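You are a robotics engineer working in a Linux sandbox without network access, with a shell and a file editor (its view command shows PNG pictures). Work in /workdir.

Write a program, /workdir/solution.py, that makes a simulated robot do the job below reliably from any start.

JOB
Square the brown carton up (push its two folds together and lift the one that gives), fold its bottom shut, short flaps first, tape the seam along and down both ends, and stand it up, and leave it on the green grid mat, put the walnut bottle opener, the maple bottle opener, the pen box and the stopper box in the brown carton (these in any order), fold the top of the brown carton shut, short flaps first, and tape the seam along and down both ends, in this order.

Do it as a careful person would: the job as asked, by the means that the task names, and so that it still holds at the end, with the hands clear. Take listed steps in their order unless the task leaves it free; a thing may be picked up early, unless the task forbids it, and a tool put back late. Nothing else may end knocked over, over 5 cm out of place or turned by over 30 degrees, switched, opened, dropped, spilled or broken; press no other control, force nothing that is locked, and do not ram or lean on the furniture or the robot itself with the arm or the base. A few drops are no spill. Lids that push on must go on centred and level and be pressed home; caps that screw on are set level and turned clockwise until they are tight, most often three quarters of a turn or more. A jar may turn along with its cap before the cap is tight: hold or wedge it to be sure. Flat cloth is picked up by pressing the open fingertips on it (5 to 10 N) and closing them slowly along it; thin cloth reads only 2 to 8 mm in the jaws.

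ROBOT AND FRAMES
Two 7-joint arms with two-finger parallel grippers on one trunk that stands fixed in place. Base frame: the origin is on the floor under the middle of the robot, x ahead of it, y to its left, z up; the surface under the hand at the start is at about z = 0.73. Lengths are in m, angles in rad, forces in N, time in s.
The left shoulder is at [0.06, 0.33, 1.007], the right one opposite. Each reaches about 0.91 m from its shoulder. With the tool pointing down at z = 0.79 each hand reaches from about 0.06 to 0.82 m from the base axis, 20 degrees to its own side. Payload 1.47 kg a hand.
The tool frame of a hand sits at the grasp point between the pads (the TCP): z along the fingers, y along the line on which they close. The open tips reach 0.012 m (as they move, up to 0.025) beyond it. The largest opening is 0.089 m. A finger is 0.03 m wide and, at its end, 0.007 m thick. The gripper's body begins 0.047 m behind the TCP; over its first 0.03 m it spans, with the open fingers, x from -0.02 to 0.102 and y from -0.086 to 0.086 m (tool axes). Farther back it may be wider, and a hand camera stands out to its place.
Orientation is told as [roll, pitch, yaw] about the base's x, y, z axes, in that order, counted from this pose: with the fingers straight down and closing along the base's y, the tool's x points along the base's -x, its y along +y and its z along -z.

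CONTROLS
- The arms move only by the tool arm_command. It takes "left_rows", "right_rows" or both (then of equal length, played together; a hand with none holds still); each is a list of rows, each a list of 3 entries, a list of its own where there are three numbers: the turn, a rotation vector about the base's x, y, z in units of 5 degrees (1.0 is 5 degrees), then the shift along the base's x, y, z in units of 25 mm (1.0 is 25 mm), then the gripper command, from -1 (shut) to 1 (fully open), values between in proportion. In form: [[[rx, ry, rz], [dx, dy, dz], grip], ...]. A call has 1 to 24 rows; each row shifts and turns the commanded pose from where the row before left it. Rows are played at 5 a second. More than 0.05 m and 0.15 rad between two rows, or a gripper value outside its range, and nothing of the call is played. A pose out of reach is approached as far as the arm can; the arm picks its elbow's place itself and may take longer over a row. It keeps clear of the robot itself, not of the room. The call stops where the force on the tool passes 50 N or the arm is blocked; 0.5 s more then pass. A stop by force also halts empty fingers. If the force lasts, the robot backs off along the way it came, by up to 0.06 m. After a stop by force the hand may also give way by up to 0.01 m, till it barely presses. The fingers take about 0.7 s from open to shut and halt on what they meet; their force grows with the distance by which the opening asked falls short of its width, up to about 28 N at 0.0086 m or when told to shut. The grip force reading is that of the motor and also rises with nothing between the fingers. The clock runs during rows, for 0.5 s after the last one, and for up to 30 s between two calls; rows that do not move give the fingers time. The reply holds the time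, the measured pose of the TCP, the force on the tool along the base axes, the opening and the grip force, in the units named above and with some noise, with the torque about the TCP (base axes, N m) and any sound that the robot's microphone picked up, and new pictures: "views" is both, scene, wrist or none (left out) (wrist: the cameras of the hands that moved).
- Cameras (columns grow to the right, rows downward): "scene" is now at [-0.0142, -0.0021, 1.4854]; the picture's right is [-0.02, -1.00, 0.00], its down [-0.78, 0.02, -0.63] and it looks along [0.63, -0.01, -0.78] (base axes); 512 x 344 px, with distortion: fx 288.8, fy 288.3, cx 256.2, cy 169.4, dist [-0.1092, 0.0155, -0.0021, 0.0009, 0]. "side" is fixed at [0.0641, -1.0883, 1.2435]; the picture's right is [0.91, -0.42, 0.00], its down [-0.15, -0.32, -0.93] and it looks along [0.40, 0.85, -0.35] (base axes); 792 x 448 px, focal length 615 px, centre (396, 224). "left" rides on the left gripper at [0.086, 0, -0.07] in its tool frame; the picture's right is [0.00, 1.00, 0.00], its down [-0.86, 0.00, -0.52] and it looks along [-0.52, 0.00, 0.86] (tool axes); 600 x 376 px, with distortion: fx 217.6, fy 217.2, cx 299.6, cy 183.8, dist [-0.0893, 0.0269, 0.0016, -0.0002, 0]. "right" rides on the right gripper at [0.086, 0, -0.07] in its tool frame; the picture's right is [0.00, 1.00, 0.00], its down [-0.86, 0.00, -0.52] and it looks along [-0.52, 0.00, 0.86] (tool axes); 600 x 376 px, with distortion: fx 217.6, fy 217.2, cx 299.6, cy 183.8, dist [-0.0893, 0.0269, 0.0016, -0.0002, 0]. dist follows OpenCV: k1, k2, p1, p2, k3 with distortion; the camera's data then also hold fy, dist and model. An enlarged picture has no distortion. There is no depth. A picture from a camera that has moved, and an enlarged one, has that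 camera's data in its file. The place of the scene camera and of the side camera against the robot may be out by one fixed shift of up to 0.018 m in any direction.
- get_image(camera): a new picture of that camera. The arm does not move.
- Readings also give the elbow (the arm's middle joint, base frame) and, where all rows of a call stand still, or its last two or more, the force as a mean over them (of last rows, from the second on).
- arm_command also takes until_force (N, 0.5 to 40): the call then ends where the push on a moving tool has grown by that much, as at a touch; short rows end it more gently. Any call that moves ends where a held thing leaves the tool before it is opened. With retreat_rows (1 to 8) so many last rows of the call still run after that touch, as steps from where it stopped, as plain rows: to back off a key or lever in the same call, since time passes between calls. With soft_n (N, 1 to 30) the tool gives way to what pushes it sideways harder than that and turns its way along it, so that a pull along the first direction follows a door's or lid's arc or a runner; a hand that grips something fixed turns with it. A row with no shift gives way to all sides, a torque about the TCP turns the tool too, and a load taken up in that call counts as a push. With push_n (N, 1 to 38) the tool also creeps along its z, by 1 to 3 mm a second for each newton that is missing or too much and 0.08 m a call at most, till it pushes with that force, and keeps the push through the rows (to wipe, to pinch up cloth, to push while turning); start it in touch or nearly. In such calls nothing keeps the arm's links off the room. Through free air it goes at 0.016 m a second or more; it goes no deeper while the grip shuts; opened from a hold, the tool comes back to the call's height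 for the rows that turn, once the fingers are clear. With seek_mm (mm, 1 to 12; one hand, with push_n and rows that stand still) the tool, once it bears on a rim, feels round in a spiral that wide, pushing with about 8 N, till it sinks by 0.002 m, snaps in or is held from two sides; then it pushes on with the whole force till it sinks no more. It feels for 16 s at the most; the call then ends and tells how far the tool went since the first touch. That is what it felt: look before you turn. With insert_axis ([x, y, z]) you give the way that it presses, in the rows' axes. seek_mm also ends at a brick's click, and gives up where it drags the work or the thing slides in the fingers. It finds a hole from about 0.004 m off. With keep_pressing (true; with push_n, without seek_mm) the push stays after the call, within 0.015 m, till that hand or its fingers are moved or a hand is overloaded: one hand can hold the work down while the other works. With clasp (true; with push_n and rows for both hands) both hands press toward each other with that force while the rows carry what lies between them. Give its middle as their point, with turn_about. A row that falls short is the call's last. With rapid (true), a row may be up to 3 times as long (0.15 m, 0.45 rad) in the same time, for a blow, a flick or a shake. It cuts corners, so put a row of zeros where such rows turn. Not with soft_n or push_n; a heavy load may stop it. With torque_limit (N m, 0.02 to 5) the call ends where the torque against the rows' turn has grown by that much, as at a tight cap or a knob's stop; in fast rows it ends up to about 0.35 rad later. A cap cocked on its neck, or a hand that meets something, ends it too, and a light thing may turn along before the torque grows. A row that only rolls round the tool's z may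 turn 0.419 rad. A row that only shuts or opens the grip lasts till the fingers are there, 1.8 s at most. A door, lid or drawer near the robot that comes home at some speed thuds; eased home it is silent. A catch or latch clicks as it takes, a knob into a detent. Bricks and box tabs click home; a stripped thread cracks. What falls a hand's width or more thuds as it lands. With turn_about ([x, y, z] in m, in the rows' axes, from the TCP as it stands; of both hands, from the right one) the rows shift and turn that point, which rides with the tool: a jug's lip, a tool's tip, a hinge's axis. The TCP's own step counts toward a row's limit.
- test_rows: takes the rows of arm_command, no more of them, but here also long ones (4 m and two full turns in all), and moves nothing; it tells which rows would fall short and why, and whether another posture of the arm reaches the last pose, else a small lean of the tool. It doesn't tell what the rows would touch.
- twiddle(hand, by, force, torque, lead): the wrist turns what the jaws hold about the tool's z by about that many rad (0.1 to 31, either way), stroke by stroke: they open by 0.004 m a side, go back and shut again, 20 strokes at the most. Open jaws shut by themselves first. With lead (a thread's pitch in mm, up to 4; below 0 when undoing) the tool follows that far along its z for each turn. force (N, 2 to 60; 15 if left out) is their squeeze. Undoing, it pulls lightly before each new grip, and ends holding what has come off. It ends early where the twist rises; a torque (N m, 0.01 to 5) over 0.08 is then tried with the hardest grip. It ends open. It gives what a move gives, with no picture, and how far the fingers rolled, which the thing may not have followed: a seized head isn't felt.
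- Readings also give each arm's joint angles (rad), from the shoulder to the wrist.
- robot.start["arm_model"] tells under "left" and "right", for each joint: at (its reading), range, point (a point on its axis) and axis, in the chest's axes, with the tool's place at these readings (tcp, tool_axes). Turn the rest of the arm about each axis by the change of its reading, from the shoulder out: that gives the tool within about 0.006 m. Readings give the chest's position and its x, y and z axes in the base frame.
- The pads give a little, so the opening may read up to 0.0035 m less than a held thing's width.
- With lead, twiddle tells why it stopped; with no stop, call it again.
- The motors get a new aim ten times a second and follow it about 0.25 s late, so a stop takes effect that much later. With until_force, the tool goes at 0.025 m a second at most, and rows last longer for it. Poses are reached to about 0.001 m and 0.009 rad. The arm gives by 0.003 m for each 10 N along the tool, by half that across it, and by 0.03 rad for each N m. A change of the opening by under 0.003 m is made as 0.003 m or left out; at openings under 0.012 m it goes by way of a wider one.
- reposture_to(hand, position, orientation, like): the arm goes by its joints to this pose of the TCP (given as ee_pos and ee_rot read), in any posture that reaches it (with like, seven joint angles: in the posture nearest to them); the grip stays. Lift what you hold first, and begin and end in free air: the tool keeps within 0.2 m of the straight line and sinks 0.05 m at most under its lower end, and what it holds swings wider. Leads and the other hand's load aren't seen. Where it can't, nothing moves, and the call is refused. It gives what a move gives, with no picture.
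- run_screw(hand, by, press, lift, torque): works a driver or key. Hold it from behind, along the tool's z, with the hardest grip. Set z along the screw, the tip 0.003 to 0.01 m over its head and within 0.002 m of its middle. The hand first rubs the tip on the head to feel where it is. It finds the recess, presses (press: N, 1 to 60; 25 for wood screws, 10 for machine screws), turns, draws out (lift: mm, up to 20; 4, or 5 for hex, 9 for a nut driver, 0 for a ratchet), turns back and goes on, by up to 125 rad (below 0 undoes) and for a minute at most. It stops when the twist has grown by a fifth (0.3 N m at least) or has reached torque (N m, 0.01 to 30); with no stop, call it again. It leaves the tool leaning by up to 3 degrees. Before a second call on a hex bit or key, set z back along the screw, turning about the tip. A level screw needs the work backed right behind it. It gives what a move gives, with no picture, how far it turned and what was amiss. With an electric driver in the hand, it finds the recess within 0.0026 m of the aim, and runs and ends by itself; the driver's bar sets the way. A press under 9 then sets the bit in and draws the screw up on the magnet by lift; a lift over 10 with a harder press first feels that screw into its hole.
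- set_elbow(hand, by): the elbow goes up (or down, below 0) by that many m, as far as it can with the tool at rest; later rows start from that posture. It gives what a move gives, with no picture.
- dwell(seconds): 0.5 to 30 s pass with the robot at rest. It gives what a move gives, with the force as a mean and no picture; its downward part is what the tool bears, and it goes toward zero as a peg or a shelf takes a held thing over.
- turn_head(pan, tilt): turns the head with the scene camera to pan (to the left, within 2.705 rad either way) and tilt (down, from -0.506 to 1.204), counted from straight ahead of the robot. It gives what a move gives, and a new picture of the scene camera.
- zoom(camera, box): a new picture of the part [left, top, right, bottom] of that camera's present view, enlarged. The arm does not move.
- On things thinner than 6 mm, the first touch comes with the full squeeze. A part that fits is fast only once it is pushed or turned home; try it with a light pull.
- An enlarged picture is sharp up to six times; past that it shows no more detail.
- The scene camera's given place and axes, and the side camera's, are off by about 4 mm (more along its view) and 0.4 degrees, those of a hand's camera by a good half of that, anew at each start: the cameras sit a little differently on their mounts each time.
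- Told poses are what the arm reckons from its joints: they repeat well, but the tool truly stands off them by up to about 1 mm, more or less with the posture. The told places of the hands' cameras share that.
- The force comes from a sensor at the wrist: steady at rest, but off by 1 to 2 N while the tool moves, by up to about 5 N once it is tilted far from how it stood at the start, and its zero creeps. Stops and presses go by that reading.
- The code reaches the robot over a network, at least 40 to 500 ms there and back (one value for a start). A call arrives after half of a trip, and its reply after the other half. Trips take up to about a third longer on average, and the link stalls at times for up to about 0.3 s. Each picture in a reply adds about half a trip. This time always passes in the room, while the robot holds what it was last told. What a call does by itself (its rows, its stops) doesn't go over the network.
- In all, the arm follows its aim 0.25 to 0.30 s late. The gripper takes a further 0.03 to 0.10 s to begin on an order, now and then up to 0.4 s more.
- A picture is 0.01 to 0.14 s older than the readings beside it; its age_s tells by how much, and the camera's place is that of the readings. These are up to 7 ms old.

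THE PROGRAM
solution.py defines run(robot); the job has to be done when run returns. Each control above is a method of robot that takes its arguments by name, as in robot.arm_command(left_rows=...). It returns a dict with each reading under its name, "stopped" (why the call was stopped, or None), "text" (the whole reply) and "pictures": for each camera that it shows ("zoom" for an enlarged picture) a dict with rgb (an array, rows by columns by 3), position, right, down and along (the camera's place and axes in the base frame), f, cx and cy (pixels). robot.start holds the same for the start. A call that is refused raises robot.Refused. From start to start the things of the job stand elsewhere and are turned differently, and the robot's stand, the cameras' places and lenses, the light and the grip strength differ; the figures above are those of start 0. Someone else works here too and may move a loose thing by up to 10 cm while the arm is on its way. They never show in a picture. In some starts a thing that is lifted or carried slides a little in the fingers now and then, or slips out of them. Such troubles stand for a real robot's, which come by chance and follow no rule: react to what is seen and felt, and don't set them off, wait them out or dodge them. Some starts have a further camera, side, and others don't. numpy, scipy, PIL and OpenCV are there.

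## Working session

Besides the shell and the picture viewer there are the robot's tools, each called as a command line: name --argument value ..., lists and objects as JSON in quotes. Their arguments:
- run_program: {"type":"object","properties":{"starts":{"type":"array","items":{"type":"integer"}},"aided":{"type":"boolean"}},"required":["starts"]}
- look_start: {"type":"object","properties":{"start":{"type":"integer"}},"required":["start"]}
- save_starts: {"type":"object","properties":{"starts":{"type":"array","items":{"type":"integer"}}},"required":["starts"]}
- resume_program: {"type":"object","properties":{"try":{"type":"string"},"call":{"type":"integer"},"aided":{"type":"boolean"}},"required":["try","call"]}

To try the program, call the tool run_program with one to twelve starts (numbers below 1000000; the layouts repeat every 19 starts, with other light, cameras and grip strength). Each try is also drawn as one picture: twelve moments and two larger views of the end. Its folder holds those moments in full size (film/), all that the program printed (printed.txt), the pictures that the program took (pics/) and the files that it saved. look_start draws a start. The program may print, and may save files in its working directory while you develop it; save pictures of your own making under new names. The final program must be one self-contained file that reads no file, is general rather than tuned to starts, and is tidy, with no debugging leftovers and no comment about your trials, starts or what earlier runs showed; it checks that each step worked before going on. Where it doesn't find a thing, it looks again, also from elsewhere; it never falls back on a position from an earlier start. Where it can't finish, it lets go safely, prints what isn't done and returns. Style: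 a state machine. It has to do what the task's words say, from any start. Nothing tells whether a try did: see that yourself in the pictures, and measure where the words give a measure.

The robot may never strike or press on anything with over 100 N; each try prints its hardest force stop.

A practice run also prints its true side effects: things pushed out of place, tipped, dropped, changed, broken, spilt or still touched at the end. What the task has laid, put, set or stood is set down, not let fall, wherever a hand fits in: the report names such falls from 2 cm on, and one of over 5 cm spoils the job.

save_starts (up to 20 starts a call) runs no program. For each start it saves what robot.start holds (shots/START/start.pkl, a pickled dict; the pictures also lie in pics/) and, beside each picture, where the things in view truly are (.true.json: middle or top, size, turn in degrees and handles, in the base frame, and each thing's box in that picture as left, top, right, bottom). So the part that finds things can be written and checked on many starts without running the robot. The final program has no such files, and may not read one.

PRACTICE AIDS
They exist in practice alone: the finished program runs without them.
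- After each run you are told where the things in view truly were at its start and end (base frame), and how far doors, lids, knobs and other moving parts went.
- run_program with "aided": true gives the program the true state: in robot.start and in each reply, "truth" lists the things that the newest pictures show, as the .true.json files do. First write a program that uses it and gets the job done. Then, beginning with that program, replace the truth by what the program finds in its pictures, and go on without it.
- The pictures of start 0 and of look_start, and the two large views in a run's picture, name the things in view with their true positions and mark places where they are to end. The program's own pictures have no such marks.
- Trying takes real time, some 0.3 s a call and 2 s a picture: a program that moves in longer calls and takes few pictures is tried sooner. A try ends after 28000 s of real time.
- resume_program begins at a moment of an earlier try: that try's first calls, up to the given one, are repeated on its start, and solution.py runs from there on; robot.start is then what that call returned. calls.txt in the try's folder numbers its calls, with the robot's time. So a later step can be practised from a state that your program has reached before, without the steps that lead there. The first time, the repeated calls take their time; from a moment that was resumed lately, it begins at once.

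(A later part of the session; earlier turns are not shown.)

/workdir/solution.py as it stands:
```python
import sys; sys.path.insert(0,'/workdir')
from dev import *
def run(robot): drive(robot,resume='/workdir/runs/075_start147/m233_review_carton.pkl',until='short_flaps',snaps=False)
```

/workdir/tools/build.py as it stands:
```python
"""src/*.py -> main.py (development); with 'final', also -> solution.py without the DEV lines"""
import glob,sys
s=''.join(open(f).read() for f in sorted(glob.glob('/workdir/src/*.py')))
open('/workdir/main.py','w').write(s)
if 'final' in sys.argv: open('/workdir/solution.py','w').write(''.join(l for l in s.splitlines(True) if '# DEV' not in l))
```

```bash
cd /workdir && sed -n 470,915p src/d_job.py
```

```text
        if abs(pitch) > 6.5 or abs(deeper) > 0.008:
            raise Trouble('the tape gun has turned in the fingers')
        trust = pitch ** 2 / (pitch ** 2 + 2 ** 2)
        self.hold = Aim(GUN_GRASP + trust * deeper * EZ, turn(EY, trust * pitch) @ GUN_HOLD)

    def find_gun_below(self, gun):
        grip = gun_grip(gun, *self.lean)
        view = Aim(grip.point + grip.axes @ vec(-0.04, 0, -0.147), grip.axes, WIDEST)
        self.arms.go('right', self.arms.reachable('right', view), step=0.03)
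        return self.eyes.gun(gun, camera='right')

    def take_gun(self):
        arms = self.arms
        self.lean = self.least_lean(self.gun)
        above = self.gun_grasp(self.gun, 0.16)
        arms.go('right', Aim(vec(min(above.point[0] - 0.05, 0.6), min(above.point[1], self.box.point[1] - 0.28), 1.05)))
        arms.swing_to('right', above.point, above.axes, POSTURE['gun'])
        gun = self.find_gun_below(self.gun)
        self.lean = self.least_lean(gun)
        if gun_moved(gun, self.gun) and not gun_moved(self.gun, self.gun_home) and self.lean == UPRIGHT:
            self.gun_home = gun
        self.gun = gun
        thick = RESTS[gun.rest].thick
        arms.go('right', self.gun_grasp(gun, 0.12, width=thick + 0.028), self.gun_grasp(gun, 0.06), step=0.02)
        arms.approach(right=[self.gun_grasp(gun)])
        self.done.discard(STEPS[-1])
        arms.grasp('right', GUN, 0.8 * thick, 1.35 * thick)
        if gun.rest != 'plate':
            return 'flip_gun' if gun.rest == 'hub' else 'topple_gun'
        if not self.holding_flaps or self.lean != UPRIGHT or gun_moved(gun, self.gun_home):
            arms.go('right', self.gun_grasp(gun, 0.02), step=0.005)
            arms.go('right', self.gun_grasp(gun, 0.16), step=0.02)
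            return 'put_gun'
        self.first_seen = self.eyes.gun_in_hand()
        return 'lift_gun'

    def flip_gun(self):
        """Turns the gun end over end. It is held by its tail, where its weight makes it swing in the fingers."""
        arms, gun = self.arms, self.gun
        tail = vec(0.4, self.gun_home.point[1], TABLE + GUN_HEIGHT + 0.004)

        def arc(end, ahead, degrees):
            """Where the tail is when it is raised about the nose."""
            return end + 0.28 * ((1 - cos(degrees)) * ahead + sin(degrees) * EZ)

        start = arms.point['right']
        arms.go('right', *(Aim(arc(start, gun.ex, degrees)) for degrees in (15, 30, 45, 60)), Aim(start + 0.33 * EZ), step=0.015)
        arms.swing_to('right', tail + vec(0.06, 0, 0.33), tool(-EZ, EX), POSTURE['park']['right'])
        arms.go('right', Aim(axes=leaning(EX, EX, 50), rows=12), Aim(rows=3), Aim(axes=leaning(EX, -EX, 30), rows=16))
        arms.go('right', *(Aim(arc(tail, EX, degrees)) for degrees in (60, 45, 30, 15, 3)), step=0.012)
        arms.go('right', Aim(tail - 0.005 * EZ), step=0.003, touch=5)
        arms.release('right', 0.05)
        return 'review_gun'

    def topple_gun(self):
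        """Slides the gun, which stands on edge, to where there is room round it, and tips it over onto its plate."""
        arms, gun = self.arms, self.gun
        fall = sin(RESTS[gun.rest].rolled) * gun.ey
        arm, axes = arms.point['right'] - gun.at(0, 0, -GUN_HEIGHT) - 0.024 * fall, arms.axes['right']

        def tipped(foot, degrees):
            roll = turn(np.cross(EZ, fall), degrees)
            return Aim(foot + roll @ arm, roll @ axes)

        foot = vec(self.mat.point[0] - 0.03, self.gun_home.point[1] - 0.04, TABLE + 0.002) - 0.055 * fall
        foot += arms.reachable('right', tipped(foot, 44)).point - tipped(foot, 44).point
        arms.go('right', *(tipped(foot, degrees) for degrees in range(0, 45, 11)), step=0.01, swing=0.06)
        return 'review_gun'

    def lift_gun(self):
        """The gun's weight twists it in the fingers most while it is level, so it is tipped on the table and carried so."""
        arms, gun = self.arms, self.gun
        ready, joints = self.gun_ready()
        arms.go('right', *(self.gun_grasp(gun, 0, share * TIPPED) for share in (0.25, 0.5, 0.75, 1)),
                self.gun_grasp(gun, 0.02, TIPPED), step=0.005, swing=0.06)
        keys = np.linspace((*self.gun_grasp(gun, 0.1, TIPPED).point, gun.yaw - 180, gun.yaw - 90),
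                           (*(ready.point + vec(0, 0.06, 0.02)), -115, -170), 5)
        arms.go('right', *(Aim(key[:3], leaning(*(turn(EZ, yaw) @ EX for yaw in key[3:]), TIPPED)) for key in keys),
                step=0.015, swing=0.08)
        arms.swing_to('right', ready.point, ready.axes, joints)
        self.see_hold()
        return 'first_end'

    def first_end(self):
        """Sticks the tape to the right end wall and rolls it up that wall and onto the seam."""
        arms, box = self.arms, self.box
        wall = -END - ROLLER_RADIUS
        arms.go('right', self.roller(wall - 0.08, 0, -40), self.roller(wall - 0.03, -0.03, -40), step=0.03)
        self.see_hold()
        self.press_flaps()
        arms.go('right', self.roller(wall - 0.008, -TAIL, -40), step=0.01, rest=3)
        free = arms.force('right')
        along = wall - 0.008 + arms.press('right', box.ey, 5.2, free, 900, 0.03)
        edge = along - 0.006
        arms.heard('rip')
        for over, tilt in ((-0.032, -37), (-0.02, -33), (-0.008, -28)):
            arms.go('right', self.roller(along, over, tilt), step=0.004, rest=2)
            along += arms.press('right', box.ey, 5.2, free, 900, 0.008)
        arms.go('right', self.roller(along - 0.001, -0.002, -25), self.roller(edge + 0.0025, 0.009, -20),
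                self.roller(edge + 0.005, 0.018, -10), self.roller(edge + 0.03, 0.018, 10), step=0.005, swing=0.1, rest=3)
        if not arms.heard('rip'):
            raise Trouble('the tape did not stick to the end wall')
        self.free['right'] = arms.force('right')
        ride = 0.018 - arms.press('right', -EZ, 5.5, self.free['right'], 3000, 0.016)
        longer = (self.roller_place()[1] - ROLLER_RADIUS) / cos(10)
        self.hold = Aim(self.hold.point - longer * EX, self.hold.axes)
        self.ride, self.far = ride - longer * cos(10), edge + longer * sin(40) - 2 * wall
        arms.go('right', self.roller(-0.04, self.ride, 10), step=0.005)
        return 'seam'

    def seam(self):
        """The left hand makes way, and the roller goes along the seam, kept pressing."""
        arms, box = self.arms, self.box
        self.holding_flaps = False
        arms.shift('left', 0.025 * EZ, step=0.005)
        arms.go('left', Aim(box.at(0, 0.25, 0.17)), Aim(box.at(0, 0.35, 0.3), width=0.045))
        arms.swing_to('left', ASIDE, leaning(-box.ey, box.ey, 10), POSTURE['aside'])
        for leg in np.split(np.linspace((-0.04, 10), (self.far - 0.022, 65), 16)[1:], 3):
            arms.go('right', *(self.roller(along, self.ride - 0.002 * sin(tilt) ** 2, tilt) for along, tilt in leg), step=0.009, rest=2)
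            self.ride -= arms.press('right', -EZ, 5.2, self.free['right'], 1500, 0.01)
        return 'last_end'

    def last_end(self):
        """The left hand holds the carton down by its middle, since the roller is about to push it sideways."""
        arms, box = self.arms, self.box
        back = unit(box.ey - box.ex)
        axes = leaning(-back, back, 17)
        tips = box.at(0, 0, TOP) - axes @ vec(-FINGER_HALF, 0, tip_reach(0.045))
        arms.go('left', Aim(box.at(0, 0.2, 0.31), axes), Aim(box.at(0, 0.07, 0.21)), Aim(tips + 0.05 * EZ), Aim(tips + 0.004 * EZ), rest=3)
        arms.press('left', -EZ, 13, arms.force('left'), 1500, 0.028)
        return 'down_end'

    def down_end(self):
        """Rolls the tape over the edge and down the left end wall, and tips the gun till its blade cuts."""
        arms, box, far = self.arms, self.box, self.far
        arms.go('right', self.roller(far - 0.012, self.ride - 0.002, 66), self.roller(far - 0.004, 0.004, 67),
                self.roller(far - 0.001, -0.003, 68), self.roller(far - 0.001, -0.01, 70), step=0.003, rest=3)
        wall = far - 0.001 - arms.press('right', -box.ey, 5.2, self.free['right'], 900, 0.016)
        sag = -0.01 - self.roller_place()[1]
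        arms.go('right', self.roller(wall, sag - TAIL, 70), step=0.005, rest=2)
        arms.heard('snap')
        for tilt in (50, 41, 37, 32, 27):
            arms.go('right', self.roller(wall + max(0.0015, 0.0273 * sin(66 - tilt) - 0.012), sag - TAIL, tilt), swing=0.06, rest=2)
            if arms.heard('snap'):
                return 'leave_seam'
        raise Trouble('no cut was heard')

    def leave_seam(self):
        """Takes the gun off the carton, then the left hand unless it holds the flaps, and the gun back the way it came."""
        arms, box = self.arms, self.box
        along, over, tilt = self.roller_place()
        if over < 0.025:
            along += np.sign(along) * np.interp(abs(along), [HALF_LONG - 0.01, END], [0, 0.025])
            tilt = 60 if along > 0.1 else tilt
            arms.go('right', self.roller(along, over + 0.004, tilt), step=0.01)
        if not self.holding_flaps and arms.point['left'][2] < box.point[2] + 0.2:
            arms.shift('left', 0.03 * EZ, step=0.01)
            arms.go('left', Aim(box.at(0, 0.07, 0.21)), Aim(box.at(0, 0.2, 0.31)), Aim(ASIDE))
        way_back = [key for key in ((0.05, 0.07, 40), (-0.1, 0.07, 0), (-0.24, 0.04, -30)) if key[0] < along]
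        arms.go('right', self.roller(along, max(over, 0.03), tilt), *(self.roller(*key) for key in way_back), self.gun_ready()[0])
        return 'put_gun' if 'right' in arms.loads else 'review_gun'

    def put_gun(self):
        arms, home = self.arms, self.gun_home
        tip = TIPPED if self.lean == UPRIGHT else 0
        above = self.gun_grasp(home, 0.18, tip)
        arms.swing_to('right', above.point, above.axes, POSTURE['tipped'])
        arms.go('right', self.gun_grasp(home, 0.03, tip), step=0.02)
        arms.go('right', *(self.gun_grasp(home, 0.006, share * tip) for share in (1, 0.75, 0.5, 0.25, 0)), step=0.008, swing=0.08, rest=2)
        arms.go('right', self.gun_grasp(home, -0.002), step=0.003, touch=7)
        arms.release('right', 0.05)
        arms.go('right', self.gun_grasp(home, 0.07), step=0.02)
        self.gun = self.find_gun_below(home)
        if self.holding_flaps or gun_moved(self.gun, home):
            return 'take_gun'
        self.done.add(STEPS[-1])
        arms.go('right', self.gun_grasp(home, 0.25))
        return 'check_tape'

    def check_tape(self):
        """Looks at the seam and at both end walls; where tape is missing, another strip is laid."""
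        arms = self.arms
        box = self.see_carton(SHUT)
        shares = []
        for hand in HANDS:
            out = SIDE[hand] * box.ey
            arms.swing_to(hand, box.at(0, SIDE[hand] * 0.19, 0.15), leaning(out, out - 0.5 * box.ex, 28), POSTURE['fold'][hand])
            arms.go(hand, Aim(width=WIDEST))
            shares += self.eyes.tape_shares(box, hand)
        arms.move(**{hand: [Aim(box.at(0, SIDE[hand] * 0.27, 0.19))] for hand in HANDS})
        if min(shares) < 0.8:
            print('the tape does not cover the seam and both ends')
            arms.park(*HANDS)
            return 'shut'
        self.done.add('fold and tape its ' + ('top' if self.upright else 'bottom'))
        return 'finish' if self.upright else 'turn_over'

    # -- standing the carton up

    def clasp(self, place, roll, gap):
        """Both hands' fingertips at the end walls of the carton, which is rolled about its length."""
        aims, rolled = {}, turn(place.ey, roll)
        for hand, level in zip(HANDS, (110, 40)):
            pitch = np.interp(roll, [0, level, 180], [22, 0, -54])
            out = SIDE[hand] * place.ey
            axes = rolled @ tool(-cos(pitch) * out - sin(pitch) * EZ, EZ)
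            away = END + FINGER_HALF * abs(sin(pitch)) + gap
            over = -0.01 + np.sign(pitch) * FINGER_HALF * (1 - cos(pitch))
            aims[hand] = Aim(place.point + away * out + over * rolled[:, 2] - tip_reach(0.06) * axes[:, 2], axes, 0.06)
        return aims

    def carry(self, box, keys):
        """Clasps the carton, carries it through some places and rolls, sets it down at the last and lets go."""
        arms = self.arms

        def both(*poses):
            aims = [self.clasp(*pose) for pose in poses]
            return {hand: [aim[hand] for aim in aims] for hand in HANDS}

        for hand, aim in self.clasp(box, 0, 0.06).items():
            arms.swing_to(hand, aim.point + 0.1 * EZ, aim.axes, POSTURE['clasp'][hand])
        arms.move(step=0.025, rest=2, **both((box, 0, 0.05), (box, 0, 0.008)))
        free = {hand: arms.force(hand) for hand in HANDS}
        for gap in np.arange(-0.002, -0.016, -0.002):
            arms.move(step=0.004, rest=2, **both((box, 0, gap)))
            if min(SIDE[hand] * box.ey @ (arms.force(hand) - free[hand]) for hand in HANDS) > 7:
                break
        else:
            raise Trouble('the carton was not between the hands')
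        goal, roll = keys[-1]
        keys = [(Place(*box.at(0, 0, 0.025), box.yaw), 0), *keys[:-1], (Place(*goal.at(0, 0, 0.03), goal.yaw), roll)]
        arms.move(step=0.015, swing=0.1, **both(*((*key, gap) for key in keys)))
        arms.move(step=0.005, **both((Place(*goal.at(0, 0, 0.001), goal.yaw), roll, gap)))
        arms.move(step=0.003, **both((goal, roll, 0.01)))
        arms.move(**{hand: [Aim(aim.point + 0.02 * EZ), Aim(aim.point + 0.22 * EZ)] for hand, aim in self.clasp(goal, roll, 0.04).items()})
        self.box = self.work = goal

    def turn_over(self):
        work = self.work_place(0.042, TABLE + HALF_HIGH + 0.002)
        air = Place(work.point[0] - 0.03, work.point[1], 0.92, work.yaw)
        self.carry(self.see_carton(SHUT), [(air, roll) for roll in range(10, 181, 10)] + [(work, 180)])
        self.upright = True
        self.arms.park(*HANDS)
        self.see_carton(OPEN)
        self.done.add('stand it up on the mat')
        return 'seek_good'

    # -- filling

    def grip_on(self, name, place, way, pitch, roll):
        """The left hand's pose round a good, with its camera toward one of the good's ends."""
        good = GOODS[name]
        _, wide, high = good.size
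        ahead = way * place.ex
        axes = turn(ahead, roll) @ leaning(ahead, -ahead, pitch)
        lowest = max(0.003, high - 0.02 - 0.03 * sin(pitch) - wide * abs(sin(roll)))
        level = lowest + FINGER_HALF * sin(pitch) + (wide / 2 + 0.007) * abs(sin(roll))
        tips = vec(*place.point[:2], TABLE + level) + good.offset * ahead
        return Aim(tips - tip_reach(wide) * axes[:, 2], axes, wide + 0.022)

    def room_at_carton(self, aim):
        """The gap between the standing carton and a hand in a pose."""
        half = aim.width / 2 + 0.0415
        corners = vec(*([x, y, -0.06] for x in (-0.02, 0.02) for y in (-half, half)),
                      [0.102, 0.025, -0.07], [0.102, -0.025, -0.07], [-0.0625, 0, -0.115], [0, 0.052, -0.12], [0, -0.052, -0.12])
        seen = np.abs(self.box.local(aim.point + corners @ aim.axes.T)[:, :2]) - (HALF_WIDE, HALF_LONG)
        return seen.max(axis=1).min() - 0.005

    def best_grip(self, name, place, pitches, rolls):
        """The way, pitch and roll of the plainest grip that the arm reaches, or None."""
        back = unit((self.arms.chain['left'].points[1] - place.point) * (1, 1, 0))

        def merit(choice):
            aim = self.grip_on(name, place, *choice)
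            if self.arms.spare_reach('left', aim) < 0.005 or choice[0] * place.ex @ back > cos(35):
                return -np.inf
            return (1000 * min(self.room_at_carton(aim), 0.012) + 100 * min(self.arms.spare_reach('left', aim), 0.04)
                    - 0.5 * abs(choice[2]) - 0.1 * choice[1] - choice[0] * place.ex @ back)

        choice = max(product((1, -1), pitches, rolls), key=merit)
        return None if merit(choice) == -np.inf else choice

    def pick(self):
        arms, name = self.arms, self.waiting[0]
        place = self.goods[name]
        choice = self.best_grip(name, place, [GOODS[name].pitch], (0, 7, -7))
        direct = choice is not None and (place is self.spot or self.room_at_carton(self.grip_on(name, place, *choice)) > 0)
        if not direct:
            choice = self.best_grip(name, place, (15, 25, 35, 45), (0, 7, -7, 14, -14))
        if choice is None:
            raise Trouble(f'the {name} is out of reach')
        grip = self.grip_on(name, place, *choice)
        arms.swing_to('left', self.over(grip), grip.axes, POSTURE['fill'])
        arms.go('left', Aim(grip.point - 0.12 * grip.axes[:, 2], width=grip.width))
        seen = self.eyes.good(name, place, camera='left')
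        self.goods[name] = Place(*seen.point, place.yaw + (seen.yaw - place.yaw + 90) % 180 - 90)
        if apart(seen, place) > 0.02:
            arms.go('left', Aim(self.over(grip)))
            return 'pick'
        place = self.goods[name]
        grip = self.grip_on(name, place, *choice)
        arms.go('left', Aim(grip.point - 0.06 * grip.axes[:, 2], grip.axes), step=0.02)
        arms.approach(left=[grip])
        arms.grasp('left', name, 0.017, 0.052)
        self.held = grip.axes.T @ (vec(*place.point[:2], TABLE) - grip.point)
        self.spot = self.spot or place
        self.choice = choice
        arms.go('left', Aim(grip.point + 0.03 * EZ - 0.01 * grip.axes[:, 2]), Aim(self.over(grip)), step=0.025)
        return 'stow' if direct and not self.on_edge() else 'fetch'

    def on_edge(self):
        """Whether the fingers hold a flat good by its faces."""
        return self.arms.width('left') < 0.031

    def over(self, grip):
        """A point in free air over a grip."""
        back = unit((self.arms.chain['left'].points[1] - grip.point) * (1, 1, 0))
        return grip.point - 0.1 * grip.axes[:, 2] + 0.11 * EZ + 0.04 * back

    def hub(self):
        """A point in free air beside the carton."""
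        return vec(self.box.point[0] - 0.03, self.box.point[1] + 0.33, 1.02)

    def set_down(self, point, slack):
        """Lowers the good to a point, and lets go where it touches unless that is too far above."""
        arms = self.arms
        for touch in (2.5, 4):
            arms.go('left', Aim(rows=2))
            arms.go('left', Aim(point - 0.008 * EZ), step=0.003, touch=touch)
            if arms.point['left'][2] - point[2] < 0.008:
                break
        if arms.point['left'][2] - point[2] > slack:
            raise Trouble(f'the {self.waiting[0]} met something on its way down')
        arms.release('left', arms.width('left') + 0.009)

    def fetch(self):
        """Lays a good where the first one lay, within easy reach. One that is on edge is tilted, so that it lies down."""
        arms, name = self.arms, self.waiting[0]
        way, pitch, _ = self.choice
        place = Place(*self.spot.point, self.spot.yaw + (0 if way * self.spot.ex @ vec(0.9, -0.4, 0) > 0 else 180))
        level, *tilted = (self.grip_on(name, place, way, pitch, roll) for roll in (0, 45, -45))
        grip = max(tilted, key=self.room_at_carton) if self.on_edge() else level
        arms.swing_to('left', self.over(level), level.axes, POSTURE['fill'])
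        arms.go('left', Aim(grip.point + 0.08 * EZ), Aim(grip.point + 0.04 * EZ, grip.axes), step=0.025)
        self.set_down(grip.point, 0.05)
        arms.go('left', Aim(grip.point - 0.06 * grip.axes[:, 2]), Aim(self.over(level), level.axes), step=0.025)
        self.goods[name] = self.spot = place
        return 'pick' if apart(self.box, self.work) < 0.03 else 'review_carton'

    def in_carton(self, pitch, roll=0.0, yaw=0.0):
        """The left hand's axes in the carton, where it fits with its camera toward the right end."""
        return turn(EZ, yaw) @ turn(self.box.ey, roll) @ leaning(-self.box.ey, self.box.ey, pitch)

    def to_hub(self):
        self.arms.swing_to('left', self.hub(), self.in_carton(30), POSTURE['fill'])
        return self.see_carton(OPEN)

    def look_in(self):
        self.arms.go('left', Aim(self.box.at(0, 0.03, 0.205), self.in_carton(30), WIDEST, rows=4))
        return self.eyes.contents(self.box)

    @contextmanager
    def reaching_in(self, goal, pitch):
        """Takes the left hand down between the flaps to a pose, and out again whatever happens there."""
        arms, box = self.arms, self.box
        along = min(0.02, box.local(goal.point)[1])
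        way_in = [Aim(box.at(0, along, 0.205), self.in_carton(30), goal.width),
                  Aim(box.at(0, along, 0.105), self.in_carton(max(17, pitch))), Aim(goal.point, goal.axes)]
        arms.go('left', Aim(box.at(0, 0.02, 0.245), way_in[0].axes), way_in[0], rest=2)
        try:
            if arms.go('left', *way_in[1:], step=0.008, swing=0.04, touch=5):
                raise Trouble('the left hand met something on its way into the carton')
            yield
        finally:
            way_out = [aim for aim in way_in[:0:-1] if aim.point[2] > arms.point['left'][2]]
            arms.go('left', *way_out, Aim(way_in[0].point, way_in[0].axes), step=0.015, swing=0.06)

    def seek_good(self):
        """Looks for the present good: in the carton, where it may have fallen, and then on the table."""
        name = self.waiting[0]
        self.to_hub()
        contents = self.look_in()
        self.fallen = None if self.contents is None else newcomer(self.contents, contents)
        if self.fallen and self.visits[self.stage('retrieve')] < 3:
            return 'retrieve'
        if self.fallen:
            print(f'the {self.waiting.pop(0)} stays in the carton as it fell')
            return self.go_on(contents)
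        self.go_on(contents)
        self.arms.park('left')
        self.goods[name] = self.find_good(name)
        return 'pick'

    def go_on(self, contents):
        self.contents = contents
        self.arms.go('left', Aim(self.hub()))
        if self.waiting:
            return 'pick'
        self.arms.park('left')
        return 'short_flaps'

    def stow(self):
        """Lays the good in its berth: the stopper box on the floor at one end, the others on each other at the other."""
        name, box = self.waiting[0], self.to_hub()
        good = GOODS[name]
        under = sum(other.size[2] for key, other in GOODS.items()
                    if key not in self.waiting and other.berth[1] * good.berth[1] > 0)
        level = -HALF_HIGH + 1.5 * BOARD + under + good.size[1] / 2 * abs(sin(good.roll))
        berth = self.in_carton(good.pitch, good.roll, BERTH_YAW)
        down = box.at(*good.berth, level) - berth @ self.held
        with self.reaching_in(Aim(down + 0.03 * EZ, berth), good.pitch):
            self.set_down(down, 0.02)
            self.arms.shift('left', -0.012 * berth[:, 2], step=0.015)
        contents = self.look_in()
        if not newcomer(self.contents, contents):
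            raise Trouble(f'the {name} is not to be seen in the carton')
        self.done.add(f'put the {self.waiting.pop(0)} in')
        return self.go_on(contents)

    def retrieve(self):
        """Takes out a good that has fallen into the carton, so that it can be laid in. Its height is felt for."""
        arms, name, box, fallen = self.arms, self.waiting[0], self.box, self.fallen
        x, y, _ = fallen.point + (np.clip(fallen.point[1], -0.04, 0.04) - fallen.point[1]) * fallen.ey
        pitch, yaw = np.interp(y, [-0.03, 0.04], [25, 0]), np.clip(fallen.yaw, -30, 30)
        axes = min((self.in_carton(pitch, roll, yaw) for roll in range(-20, 21)), key=lambda axes: abs(x - 0.09 * axes[:, 2] @ box.ex))
        with self.reaching_in(Aim(box.at(x, y, 0.06) - tip_reach(0) * axes[:, 2], axes, 0), pitch):
            if not arms.shift('left', -0.1 * EZ, step=0.005, touch=3):
                raise Trouble(f'the {name} was not felt')
            top = arms.point['left']
            arms.go('left', Aim(top + 0.012 * EZ), Aim(width=0.051, rows=5))
            arms.go('left', Aim(top - 0.02 * EZ), step=0.004, touch=6)
            arms.grasp('left', name, 0.017, 0.05)
        self.choice = 1, pitch, 0
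        arms.go('left', Aim(self.hub()))
        return 'fetch'

    def finish(self):
        self.arms.park(*HANDS)
        print('The job is done.')
        return 'stop'


def run(robot):
    job, state = Job(robot), 'survey'
    while state != 'stop':
        state = job.step(state)
```

```bash
cd /workdir && cp tmp/wrapper.py solution.py && cat solution.py && cat dev.py && cat tools/st tools/lg tools/lq && python3 tools/build.py
```

```text
import sys; sys.path.insert(0,'/workdir')
from dev import *
def run(robot): drive(robot,snaps=False)
"""development harness: logging, truth, state save/restore"""
import sys,os,pickle,json,time,traceback; sys.path.insert(0,'/workdir')
import numpy as np, main as M, lib
from main import *
M.Place.rest='plate'
np.set_printoptions(precision=4,suppress=True,linewidth=220)
CAMS=pickle.load(open('/workdir/shots/0/start.pkl','rb'))
LO,HI=np.array(CAMS['arm_model']['left']['range']).T
SHOWQ=False
class Spy:
    """wraps the robot: counts calls, keeps the truth, logs"""
    def __init__(s,robot,n0=0):
        s._r=robot; s.start=robot.start; s.Refused=robot.Refused; s.n=n0; s.truth={}; s.seen=set(); s.last=robot.start; s.note(robot.start); s.showq=SHOWQ; s.at={}; s.job=None; s.goods=True; s.prev=None; s.log=open('log.txt','w')
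    def note(s,r):
        if r.get('truth'): s.seen={t['name'] for t in r['truth']}
        for t in r.get('truth') or []: s.truth[t['name']]=t
        if 'left_ee_pos' in r: s.last=r
    def moved(s):
        """loose things that changed place, and the place of held things in the hand"""
        o=''; job=s.job
        for n in(*GOODS,'red tape gun','green grid mat'):
            if n not in s.seen: continue
            t=s.truth[n]; p=np.array(t.get('centre',t.get('top'))); hand=None
            for h,(name,_) in (job.arms.loads.items() if job else()):
                if name in n: hand=h
            if hand:
                R=Rotation.from_euler('xyz',s.last[hand+'_ee_rot']).as_matrix()@HAND_DOWN; p=R.T@(p-s.last[hand+'_ee_pos'])
            k=(hand,p,t['yaw']); old=s.at.get(n)
            if old is None or old[0]!=hand or np.linalg.norm(old[1]-p)>(0.003 if hand else 0.005) or (not hand and abs((old[2]-k[2]+90)%180-90)>4):
                s.at[n]=k
                if old: o+=f" [{n.split()[-2] if 'gun' in n else n[:3]} {'in' if hand else 'at'} {np.round(p*1000).astype(int).tolist()}{'' if hand else ' y%.0f t%s'%(t['yaw'],t.get('tilt'))}]"
        return o
    def rol(s):
        J=s.job; t=s.truth.get('red tape gun')
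        if not(J and J.hold and 'right' in J.arms.loads and getattr(J,'now','') in('first_end','down_end')): return ''
        old=J.arms.reading; J.arms.reading=s.last; a=J.roller_place(); p,R=J.arms.pose('right'); J.arms.reading=old; o=f' rol {a[0]*1e3:.1f} {a[1]*1e3:.1f} {a[2]:.0f}'
        if 'red tape gun' in s.seen:
            c=np.array(t['centre']); z=-R[:,2]; e=c-np.array(t['handles'][0]); e=unit(e); z=unit(z-e*(z@e)); x=turn(z,-np.degrees(np.arctan2(0.0173,0.0933)))@e; y=np.cross(z,x)
            q=J.box.local(c+0.1432*x-0.051*y); o+=f' true {q[1]*1e3:.1f} {(q[2]-TOP)*1e3:.1f} x{q[0]*1e3:.1f}'
        return o
    def ang(s):
        T=s.truth
        if 'brown carton' not in T: return ''
        a=' '.join(''.join(w[0] for w in n.split()[2:])[:2]+'%d'%t['now']+('' if n in s.seen else '?') for n,t in sorted(T.items()) if 'now' in t and t['now'] and not n.endswith(('back wall','right wall')) and abs(t['now'])>2.5)
        if s.goods and T['brown carton']['centre'][2]<0.79 and 'pen box' in T:
            c=T['brown carton']; B=Place(*c['centre'],c['yaw']+90)
            for n in GOODS:
                d=B.axes.T@(np.array(T[n]['centre'])-B.at(-0.077,0,-0.05))
                if abs(d[0])<0.08 and abs(d[1])<0.12 and n in s.seen: a+=f" {n[:3]}{np.round(d*1000).astype(int).tolist()}/{(T[n]['yaw']-B.yaw+45)%90-45:.0f}/{T[n].get('tilt')}"
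        c=T['brown carton']; a+=' c%s y%s t%s'%(c['centre'],c['yaw'],c['tilt']); k=a.replace('?',''); same=k==getattr(s,'prev',None); s.prev=k; return '' if same else a
    def __getattr__(s,name):
        f=getattr(s._r,name)
        def call(**k):
            s.n+=1
            try: r=f(**k)
            except s.Refused as e:
                print(s.n,name,'REFUSED',e,file=s.log,flush=True); raise
            s.note(r)
            if name in('arm_command','reposture_to','set_elbow'):
                fr=sys._getframe(1)
                while fr.f_back and not isinstance(fr.f_locals.get('self'),M.Job) and fr.f_code.co_filename.endswith('main.py'): fr=fr.f_back
                o=f"{s.n} {fr.f_code.co_name}:{fr.f_lineno} t{r['clock']:.0f}"
                for h in HANDS:
                    if not(h+'_rows' in k or k.get('hand')==h):
                        if np.linalg.norm(r[h+'_ft_force'])>3: o+=f" {h[0]}{np.linalg.norm(r[h+'_ft_force']):.0f}N"
                    else:
                        q=np.array(r[h+'_joint angles']); m=np.minimum(q-LO,HI-q)
                        o+=f" {h[0].upper()}{np.round(r[h+'_ee_pos'],3).tolist()} F{np.round(r[h+'_ft_force'],1).tolist()} w{r[h+'_gripper_width']*1000:.0f}".replace(', ',' ')
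                        if m.min()<0.25: o+=f' !J{m.argmin()+1}={q[m.argmin()]:.2f}'
                        if (name=='reposture_to' and k.get('hand')==h) or (s.showq and h+'_rows' in k): o+=(' q'+str(np.round(q,1).tolist())+' e'+str(np.round(r[h+'_elbow'],2).tolist())).replace(', ',' ')
                ex=[l[:260] if 'reach' in l else l[:90] for l in r['text'].split('\n') if l and not l.startswith(('clock','left_','right_','chest','head','left joints','right joints','stops so far'))]
                print(o+s.rol(),s.ang()+s.moved(),*ex,file=s.log,flush=True)
            return r
        return call
def tplace(t,flip=False):
    yaw=t['yaw']+(90 if t['size'][1]>t['size'][0] else 0)
    return Place(*t['centre'],yaw)
def true_place(T,name):
    try:
        if name in GOODS: return tplace(T[name])
        if name==GUN: return Place(*T['red tape gun']['centre'],T['red tape gun']['yaw'])
        t=T['brown carton']; sh=T['brown carton left wall']['now']
        if name!='standing carton': return Place(*t['centre'][:2],TABLE,t['yaw']+90,sh)
        l,r=(np.array(T[f'brown carton {h} wall']['centre']) for h in HANDS)
        if (l-r)[1]<0: l,r=r,l
        d=l-r; return Place(*(l+r)/2,np.degrees(np.arctan2(d[1],d[0]))-90,sh)
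    except KeyError: return None
RealEyes=M.Eyes
class TruthEyes(RealEyes):
    """the real eyes, with every look saved and compared with the truth"""
    def view(s,camera,picture):
        v=RealEyes.view(s,camera,picture); v.rec=dict(camera=camera,picture=picture,balls=s.arms.balls(camera),white=v.white,fault=s.faults[camera]); s.recs=getattr(s,'recs',[])+[v.rec]; return v
    def peek(s,name,hands,shape=None):
        s.recs=[]
        for h in hands: s.glance(h)
        if shape is not None: s.zoom(np.vstack(shape)*(1,1,0)+(0,0,s.arms.point['right'][2]-0.05),0.08)
        pickle.dump(dict(name=name,views=s.recs,truth=s.robot.truth,box=s.robot.job.box,pose={h:s.arms.pose(h) for h in HANDS},reading={k:v for k,v in s.arms.reading.items() if k!='pictures'}),open(f'p{s.robot.n:03d}_{name}.pkl','wb')); s.recs=[]
    def gun_in_hand(s):
        s.recs=[]; n=None
        try: n=RealEyes.gun_in_hand(s); return n
        finally:
            t=s.robot.truth.get('red tape gun'); p,R=s.arms.pose('right'); o=''
            if t: c=R.T@(np.array(t['centre'])-p); e=R.T@(np.array(t['handles'][0])-p)-c; o=f"true {np.round(c*1000,1)} {np.degrees(np.arctan2(e[2],e[0])):.1f}"
            print('   hold',None if n is None else np.round(n*[1e3,1e3,1e3,1,1],1),o,file=s.robot.log,flush=True)
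            pickle.dump(dict(views=s.recs,truth=s.robot.truth,pose={h:s.arms.pose(h) for h in HANDS}),open(f'p{s.robot.n:03d}_gun.pkl','wb')); s.recs=[]
    def tape_shares(s,box,hand):
        s.recs=[]; r=RealEyes.tape_shares(s,box,hand); print('   tape',hand,np.round(r,2),file=s.robot.log,flush=True)
        pickle.dump(dict(views=s.recs,truth=s.robot.truth,box=box),open(f'p{s.robot.n:03d}_tape.pkl','wb')); s.recs=[]; return r
    def contents(s,box):
        s.recs=[]; r=RealEyes.contents(s,box); pickle.dump(dict(views=s.recs,truth=s.robot.truth,box=box,map=r),open(f'p{s.robot.n:03d}_inside.pkl','wb')); s.recs=[]; return r
    def calibrate(s,views):
        m=RealEyes.calibrate(s,views); t=s.robot.truth.get('green grid mat'); pickle.dump(dict(views=s.recs,truth=s.robot.truth),open('v_cal.pkl','wb')); s.recs=[]
        print('   cal',np.round((m.point-t['top'])[:2]*1000,1) if t else m.point,round(m.yaw,2),{c[0]:np.round(f*1000,1).tolist() for c,f in s.faults.items()},file=s.robot.log); return m
    def seek(s,name,views,guess,*a,**k):
        r=None; s.recs=[]; s.shares=[]
        try: r=RealEyes.seek(s,name,views,guess,*a,**k); return r
        finally:
            t=true_place(s.robot.truth,name); pickle.dump(dict(name=name,views=s.recs,guess=guess,true=t,truth=s.robot.truth,got=r),open(f'v{s.robot.n:03d}_{name.split()[0]}.pkl','wb'))
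            o='none' if r is None else f"n{r.score} {np.round(r.form).astype(int).tolist()} "+(f"at {np.round(r.place.point[:2],3)} {r.place.yaw:.0f}" if t is None else f"err {np.round((r.place.point-t.point)[:2]*1000,1)} {(r.place.yaw-t.yaw+90)%180-90:.1f} sh{t.shear:.0f}")
            print('   see',name,s.recs[-1]['camera'] if s.recs else '',len(s.recs),'q'+'/'.join('%.0f'%(100*q) for q in s.shares),o,file=s.robot.log,flush=True); s.recs=[]
def snap(job,name,pt=None,rad=0.2,cam='side'):
    pt=job.box.point+0.04*EZ if pt is None else pt
    c=CAMS['pictures'][cam]; u=lib.proj(c,pt); d=(pt-c['position'])@c['along']; k=c['f']*rad/d; H,W=c['rgb'].shape[:2]
    try: lib.save(job.robot.zoom(camera=cam,box=[int(b) for b in(max(0,u[0]-k*W/H),max(0,u[1]-k),min(W,u[0]+k*W/H),min(H,u[1]+k))])['pictures']['zoom'],name)
    except job.robot.Refused: pass
SKIP=('robot','arms','eyes')
def drive(robot,resume=None,state='survey',until='stop',truth=True,snaps=True,after=None,force=None,patch=None):
    mem=pickle.load(open(resume,'rb')) if resume else None
    spy=Spy(robot,mem['n'] if mem else 0)
    M.Eyes=TruthEyes
    if mem: spy.start=dict(mem['start'],**{k:v for k,v in robot.start.items() if k!='pictures'}); spy.start.update({k:v for k,v in mem['reading'].items() if k not in robot.start})
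    job=spy.job=M.Job(spy)
    if mem:
        job.__dict__.update(mem['job']); job.arms.point,job.arms.axes,job.arms.opening,job.arms.loads=mem['arms']; state=mem['state']; spy.truth={**mem['truth'],**spy.truth}
        job.eyes.__dict__.update(mem.get('eyes',{})); state=force or state; job.__dict__.update(patch or {})
    t0=time.time(); said=[]; M.print=lambda *a:print(*a,file=spy.log) if a[0].startswith('   ') else (said.append(a),print('!!',*a),print('!!',*a,file=spy.log))
    try:
        while True:
            pickle.dump(dict(n=spy.n,state=state,job={k:v for k,v in job.__dict__.items() if k not in SKIP},arms=(job.arms.point,job.arms.axes,job.arms.opening,job.arms.loads),truth=spy.truth,
                eyes={k:v for k,v in job.eyes.__dict__.items() if k not in('robot','r','arms','recs')},
                reading={k:v for k,v in job.arms.reading.items() if k!='pictures'},start={k:v for k,v in spy.start.items() if k!='pictures'}),open(f'm{spy.n:03d}_{state}.pkl','wb'))
            if state in(until,'stop'): break
            print(f'{spy.n}:{state}',end=' '); print('==',state,file=spy.log)
            old=job.now=state; nf=len(said); state=job.step(state)
            if (snaps or len(said)>nf and state!='stop') and job.box is not None: snap(job,f's{spy.n:03d}_{old}')
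        if after: after(job)
    except Trouble as e:
        print('TROUBLE',e); print('TROUBLE',e,file=spy.log); snap(job,'s999',job.mat.point+0.15*EZ,0.3)
    except Exception: traceback.print_exc(file=sys.stdout)
    spy.log.close(); print('real',round(time.time()-t0))
    return job
#!/bin/bash
sed -E 's/(bb|fb|lb|rb|lw|lt|rt|ft|bt)[-0-9]+\??//g; s/; the commanded pose.*//; s/ q\[[^]]*\] e\[[^]]*\]//; s/the force on the tool changed by as much as was asked/TOUCH/; s/(map|sto|wal|pen)\[[^]]*\]\/[-0-9]+\/[0-9]+//g; s/  +/ /g' | cut -c1-${X:-200}
#!/bin/bash
# print log of the last (or given) run, optionally from a pattern on
d=${D:-$(ls -d /workdir/runs/* | tail -1)}
if [ -n "$1" ]; then sed -n "/== $1/,\$p" $d/log.txt | cut -c1-${W:-220}; else cut -c1-${W:-220} $d/log.txt; fi
#!/bin/bash
# compact log
W=400 /workdir/tools/lg "$@" | sed 's/ q\[[^]]*\] e\[[^]]*\]//; s/bb[0-9]*?* //; s/fb[0-9]*?* //; s/lb[0-9]*?* //; s/lw[0-9]*?* //; s/rb[0-9]*?* //; s/stopped in row.*as much as.*/TOUCH/' | grep -v back_off | cut -c1-${X:-230}
```

run_program --starts '[152,153,154,155,156,157,158,159,160,161,162,163]' --aided true

```text
start 152: the program ran to its end; ended at 846 s after 356 calls; force stops 0; side effects: none; picture: runs/079_start152/film.png
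truly, at the start (base frame, m): brown carton middle [0.532, -0.108, 0.732], turned -69.0 degrees; green grid mat top [0.588, -0.16, 0.73], turned -90.0 degrees; walnut bottle opener middle [0.511, 0.105, 0.741], turned 102.0 degrees; brown carton inside top [0.493, -0.123, 0.808], turned -69.0 degrees; maple bottle opener middle [0.489, 0.262, 0.741], turned -11.0 degrees; pen box middle [0.639, 0.276, 0.743], turned 44.0 degrees; stopper box middle [0.688, 0.111, 0.749], turned 45.0 degrees; brown carton back wall middle [0.586, -0.247, 0.741], turned to 178.0 degrees (shut 90.0, open 0.0); brown carton back bottom flap middle [0.506, -0.279, 0.741], turned to 0.0 degrees (shut 90.0, open 0.0); brown carton right bottom flap middle [0.522, -0.31, 0.734], turned to -0.0 degrees (shut 90.0, open 0.0); brown carton back top flap middle [0.667, -0.216, 0.741], turned to 0.0 degrees (shut 90.0, open 0.0); brown carton front bottom flap middle [0.452, -0.139, 0.732], turned to 0.0 degrees (shut 90.0, open 0.0); red tape gun middle [0.721, -0.486, 0.759], turned 3.0 degrees; brown carton left wall middle [0.52, -0.075, 0.738], turned to 2.0 degrees (shut 90.0, open 0.0); brown carton left bottom flap middle [0.443, -0.105, 0.738], turned to 0.0 degrees (shut 90.0, open 0.0); brown carton front top flap middle [0.613, -0.076, 0.732], turned to 0.0 degrees (shut 90.0, open 0.0)
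truly, at the end (base frame, m): brown carton middle [0.624, -0.13, 0.78], turned -77.0 degrees; green grid mat top [0.588, -0.16, 0.73], turned -90.0 degrees; walnut bottle opener middle [0.547, -0.182, 0.77], turned 18.0 degrees; brown carton inside top [0.549, -0.147, 0.738], turned -77.0 degrees; maple bottle opener middle [0.547, -0.187, 0.748], turned -157.0 degrees; pen box middle [0.54, -0.169, 0.793], turned 20.0 degrees; stopper box middle [0.572, -0.089, 0.756], turned -71.0 degrees
truly, parts that move: brown carton back wall turns from 90 (shut) to 0 (open) degrees: 178 at the start, 45 to 178 on the way, 90.2 at the end; brown carton back bottom flap turns from 90 (shut) to 0 (open) degrees: 0 at the start, -14.4 to 90.3 on the way, 90 at the end; brown carton right bottom flap turns from 90 (shut) to 0 (open) degrees: -0 at the start, -0.4 to 91.1 on the way, 89.7 at the end; brown carton back top flap turns from 90 (shut) to 0 (open) degrees: 0 at the start, -2.2 to 90.3 on the way, 90.2 at the end; brown carton front bottom flap turns from 90 (shut) to 0 (open) degrees: 0 at the start, 0 to 90.3 on the way, 90 at the end; brown carton left wall turns from 90 (shut) to 0 (open) degrees: 2 at the start, 2 to 135 on the way, 89.8 at the end; brown carton left bottom flap turns from 90 (shut) to 0 (open) degrees: 0 at the start, -0.3 to 91.5 on the way, 89.7 at the end; brown carton front top flap turns from 90 (shut) to 0 (open) degrees: 0 at the start, -1.5 to 90.3 on the way, 90.2 at the end
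0:survey 11:find_things 16:make_room 17:square 36:upend 46:overfold 54:short_flaps 63:long_flaps 71:shut 76:take_gun 84:lift_gun 89:first_end 110:seam 116:last_end 121:down_end 128:leave_seam 133:put_gun 143:check_tape 151:turn_over 167:seek_good 174:pick 181:stow 193:pick 200:stow 213:pick 220:stow 234:pick 241:stow 254:short_flaps 263:long_flaps 271:shut 276:take_gun 284:lift_gun 289:first_end 311:seam 320:last_end 325:down_end 331:leave_seam 336:put_gun 346:check_tape 354:finish !! The job is done.
real 894

start 153: the program ran to its end; ended at 668 s after 364 calls; force stops 0; side effects: none; picture: runs/079_start153/film.png
truly, at the start (base frame, m): brown carton middle [0.494, -0.11, 0.732], turned -74.0 degrees; green grid mat top [0.538, -0.21, 0.73], turned -90.0 degrees; walnut bottle opener middle [0.477, 0.09, 0.741], turned -67.0 degrees; brown carton inside top [0.453, -0.121, 0.808], turned -74.0 degrees; maple bottle opener middle [0.51, 0.238, 0.741], turned 153.0 degrees; pen box middle [0.648, 0.09, 0.743], turned 175.0 degrees; stopper box middle [0.744, 0.119, 0.749], turned -105.0 degrees; brown carton back bottom flap middle [0.452, -0.278, 0.741], turned to 0.0 degrees (shut 90.0, open 0.0); brown carton front bottom flap middle [0.411, -0.134, 0.732], turned to 0.0 degrees (shut 90.0, open 0.0); brown carton left bottom flap middle [0.405, -0.099, 0.738], turned to 0.0 degrees (shut 90.0, open 0.0); brown carton back wall middle [0.535, -0.254, 0.741], turned to 178.0 degrees (shut 90.0, open 0.0); brown carton left wall middle [0.484, -0.076, 0.738], turned to 2.0 degrees (shut 90.0, open 0.0); brown carton right bottom flap middle [0.465, -0.31, 0.734], turned to -0.0 degrees (shut 90.0, open 0.0); brown carton left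 top flap middle [0.564, -0.054, 0.738], turned to 0.0 degrees (shut 90.0, open 0.0); brown carton right wall middle [0.544, -0.288, 0.734], turned to 2.0 degrees (shut 90.0, open 0.0); brown carton back top flap middle [0.618, -0.231, 0.741], turned to 0.0 degrees (shut 90.0, open 0.0)
truly, at the end (base frame, m): brown carton middle [0.621, -0.13, 0.78], turned -75.0 degrees; green grid mat top [0.538, -0.21, 0.73], turned -90.0 degrees; walnut bottle opener middle [0.477, 0.09, 0.741], turned -67.0 degrees; brown carton inside top [0.547, -0.149, 0.738], turned -75.0 degrees; maple bottle opener middle [0.547, -0.19, 0.748], turned 19.0 degrees; pen box middle [0.648, 0.09, 0.743], turned 175.0 degrees; stopper box middle [0.824, 0.137, 0.749], turned -108.0 degrees; catcher bottom middle [0.588, 0.627, 0.762], turned -90.0 degrees
truly, parts that move: brown carton back bottom flap turns from 90 (shut) to 0 (open) degrees: 0 at the start, -13.9 to 90.3 on the way, 90 at the end; brown carton front bottom flap turns from 90 (shut) to 0 (open) degrees: 0 at the start, 0 to 90.3 on the way, 90.1 at the end; brown carton left bottom flap turns from 90 (shut) to 0 (open) degrees: 0 at the start, -0.2 to 90.6 on the way, 89.7 at the end; brown carton back wall turns from 90 (shut) to 0 (open) degrees: 178 at the start, 45 to 178 on the way, 90.2 at the end; brown carton left wall turns from 90 (shut) to 0 (open) degrees: 2 at the start, 2 to 135 on the way, 89.8 at the end; brown carton right bottom flap turns from 90 (shut) to 0 (open) degrees: -0 at the start, -0.8 to 90.5 on the way, 89.7 at the end; brown carton left top flap turns from 90 (shut) to 0 (open) degrees: 0 at the start, -1.4 to 0 on the way, -1.1 at the end; brown carton right wall turns from 90 (shut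) to 0 (open) degrees: 2 at the start, 2 to 135 on the way, 89.8 at the end
0:survey 11:find_things 16:make_room 17:square 36:upend 45:overfold 53:short_flaps 62:long_flaps 70:shut 75:take_gun 83:lift_gun 88:first_end 109:seam 115:last_end 120:down_end 126:leave_seam 131:put_gun 141:check_tape 149:turn_over 165:seek_good 172:pick !! pick: the maple bottle opener slipped out of the left hand
180:review_goods 180:review_carton 185:seek_good 192:pick 199:stow 211:pick !! pick: a hand met something on its way
217:review_goods 217:review_carton 222:seek_good 229:pick !! pick: the stopper box is out of reach
230:review_goods 230:review_carton 234:seek_good 241:pick !! pick: the stopper box is out of reach
242:review_goods 242:review_carton 246:seek_good 253:pick !! pick: the stopper box is out of reach
254:review_goods 254:review_carton 258:seek_good 265:pick !! pick: the stopper box is out of reach
266:review_goods 266:review_carton 270:seek_good 277:pick !! pick: the stopper box is out of reach
278:review_goods 278:review_carton 282:seek_good 289:pick !! pick: the stopper box is out of reach
290:review_goods 290:review_carton 294:seek_good 301:pick !! pick: the stopper box is out of reach
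302:review_goods 302:review_carton 306:seek_good 313:pick !! pick: the stopper box is out of reach
314:review_goods 314:review_carton 318:seek_good 325:pick !! pick: the stopper box is out of reach
326:review_goods 326:review_carton 330:seek_good 337:pick !! pick: the stopper box is out of reach
338:review_goods 338:review_carton 342:seek_good 349:pick !! pick: the stopper box is out of reach
350:review_goods 350:review_carton 354:seek_good 361:pick 361:give_up !! Not done: put the stopper box in; put the walnut bottle opener in; put the pen box in; fold and tape its top
real 684

start 154: the program ran to its end; ended at 864 s after 387 calls; force stops 0; side effects: none; picture: runs/079_start154/film.png
truly, at the start (base frame, m): brown carton middle [0.638, -0.185, 0.732], turned -90.0 degrees; green grid mat top [0.638, -0.26, 0.73], turned -90.0 degrees; walnut bottle opener middle [0.573, 0.005, 0.741], turned -90.0 degrees; brown carton inside top [0.596, -0.185, 0.808], turned -90.0 degrees; maple bottle opener middle [0.601, 0.136, 0.741], turned 178.0 degrees; pen box middle [0.745, 0.128, 0.743], turned 96.0 degrees; stopper box middle [0.705, -0.003, 0.749], turned 33.0 degrees; brown carton back bottom flap middle [0.552, -0.335, 0.741], turned to 0.0 degrees (shut 90.0, open 0.0); brown carton front bottom flap middle [0.552, -0.185, 0.732], turned to 0.0 degrees (shut 90.0, open 0.0); brown carton left bottom flap middle [0.556, -0.15, 0.738], turned to 0.0 degrees (shut 90.0, open 0.0); brown carton back wall middle [0.638, -0.335, 0.741], turned to 178.0 degrees (shut 90.0, open 0.0); brown carton left wall middle [0.638, -0.15, 0.738], turned to 2.0 degrees (shut 90.0, open 0.0); brown carton back top flap middle [0.724, -0.335,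 0.741], turned to 0.0 degrees (shut 90.0, open 0.0); brown carton front top flap middle [0.724, -0.185, 0.732], turned to 0.0 degrees (shut 90.0, open 0.0); brown carton left top flap middle [0.72, -0.15, 0.738], turned to 0.0 degrees (shut 90.0, open 0.0); red tape gun middle [0.662, -0.573, 0.759], turned 5.0 degrees
truly, at the end (base frame, m): brown carton middle [0.664, -0.176, 0.78], turned -78.0 degrees; green grid mat top [0.638, -0.26, 0.73], turned -90.0 degrees; walnut bottle opener middle [0.585, -0.233, 0.77], turned -161.0 degrees; brown carton inside top [0.589, -0.191, 0.738], turned -78.0 degrees; maple bottle opener middle [0.586, -0.234, 0.748], turned -159.0 degrees; pen box middle [0.579, -0.217, 0.794], turned 19.0 degrees; stopper box middle [0.613, -0.136, 0.756], turned -71.0 degrees
truly, parts that move: brown carton back bottom flap turns from 90 (shut) to 0 (open) degrees: 0 at the start, -13.2 to 90.3 on the way, 90 at the end; brown carton front bottom flap turns from 90 (shut) to 0 (open) degrees: 0 at the start, 0 to 90.3 on the way, 90 at the end; brown carton left bottom flap turns from 90 (shut) to 0 (open) degrees: 0 at the start, 0 to 90 on the way, 89.7 at the end; brown carton back wall turns from 90 (shut) to 0 (open) degrees: 178 at the start, 45 to 178 on the way, 90.2 at the end; brown carton left wall turns from 90 (shut) to 0 (open) degrees: 2 at the start, 2 to 135 on the way, 89.8 at the end; brown carton back top flap turns from 90 (shut) to 0 (open) degrees: 0 at the start, -1.6 to 90.3 on the way, 90.2 at the end; brown carton front top flap turns from 90 (shut) to 0 (open) degrees: 0 at the start, -1.5 to 90.3 on the way, 90.2 at the end; brown carton left top flap turns from 90 (shut) to 0 (open) degrees: 0 at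 the start, -1.3 to 90.6 on the way, 89.9 at the end
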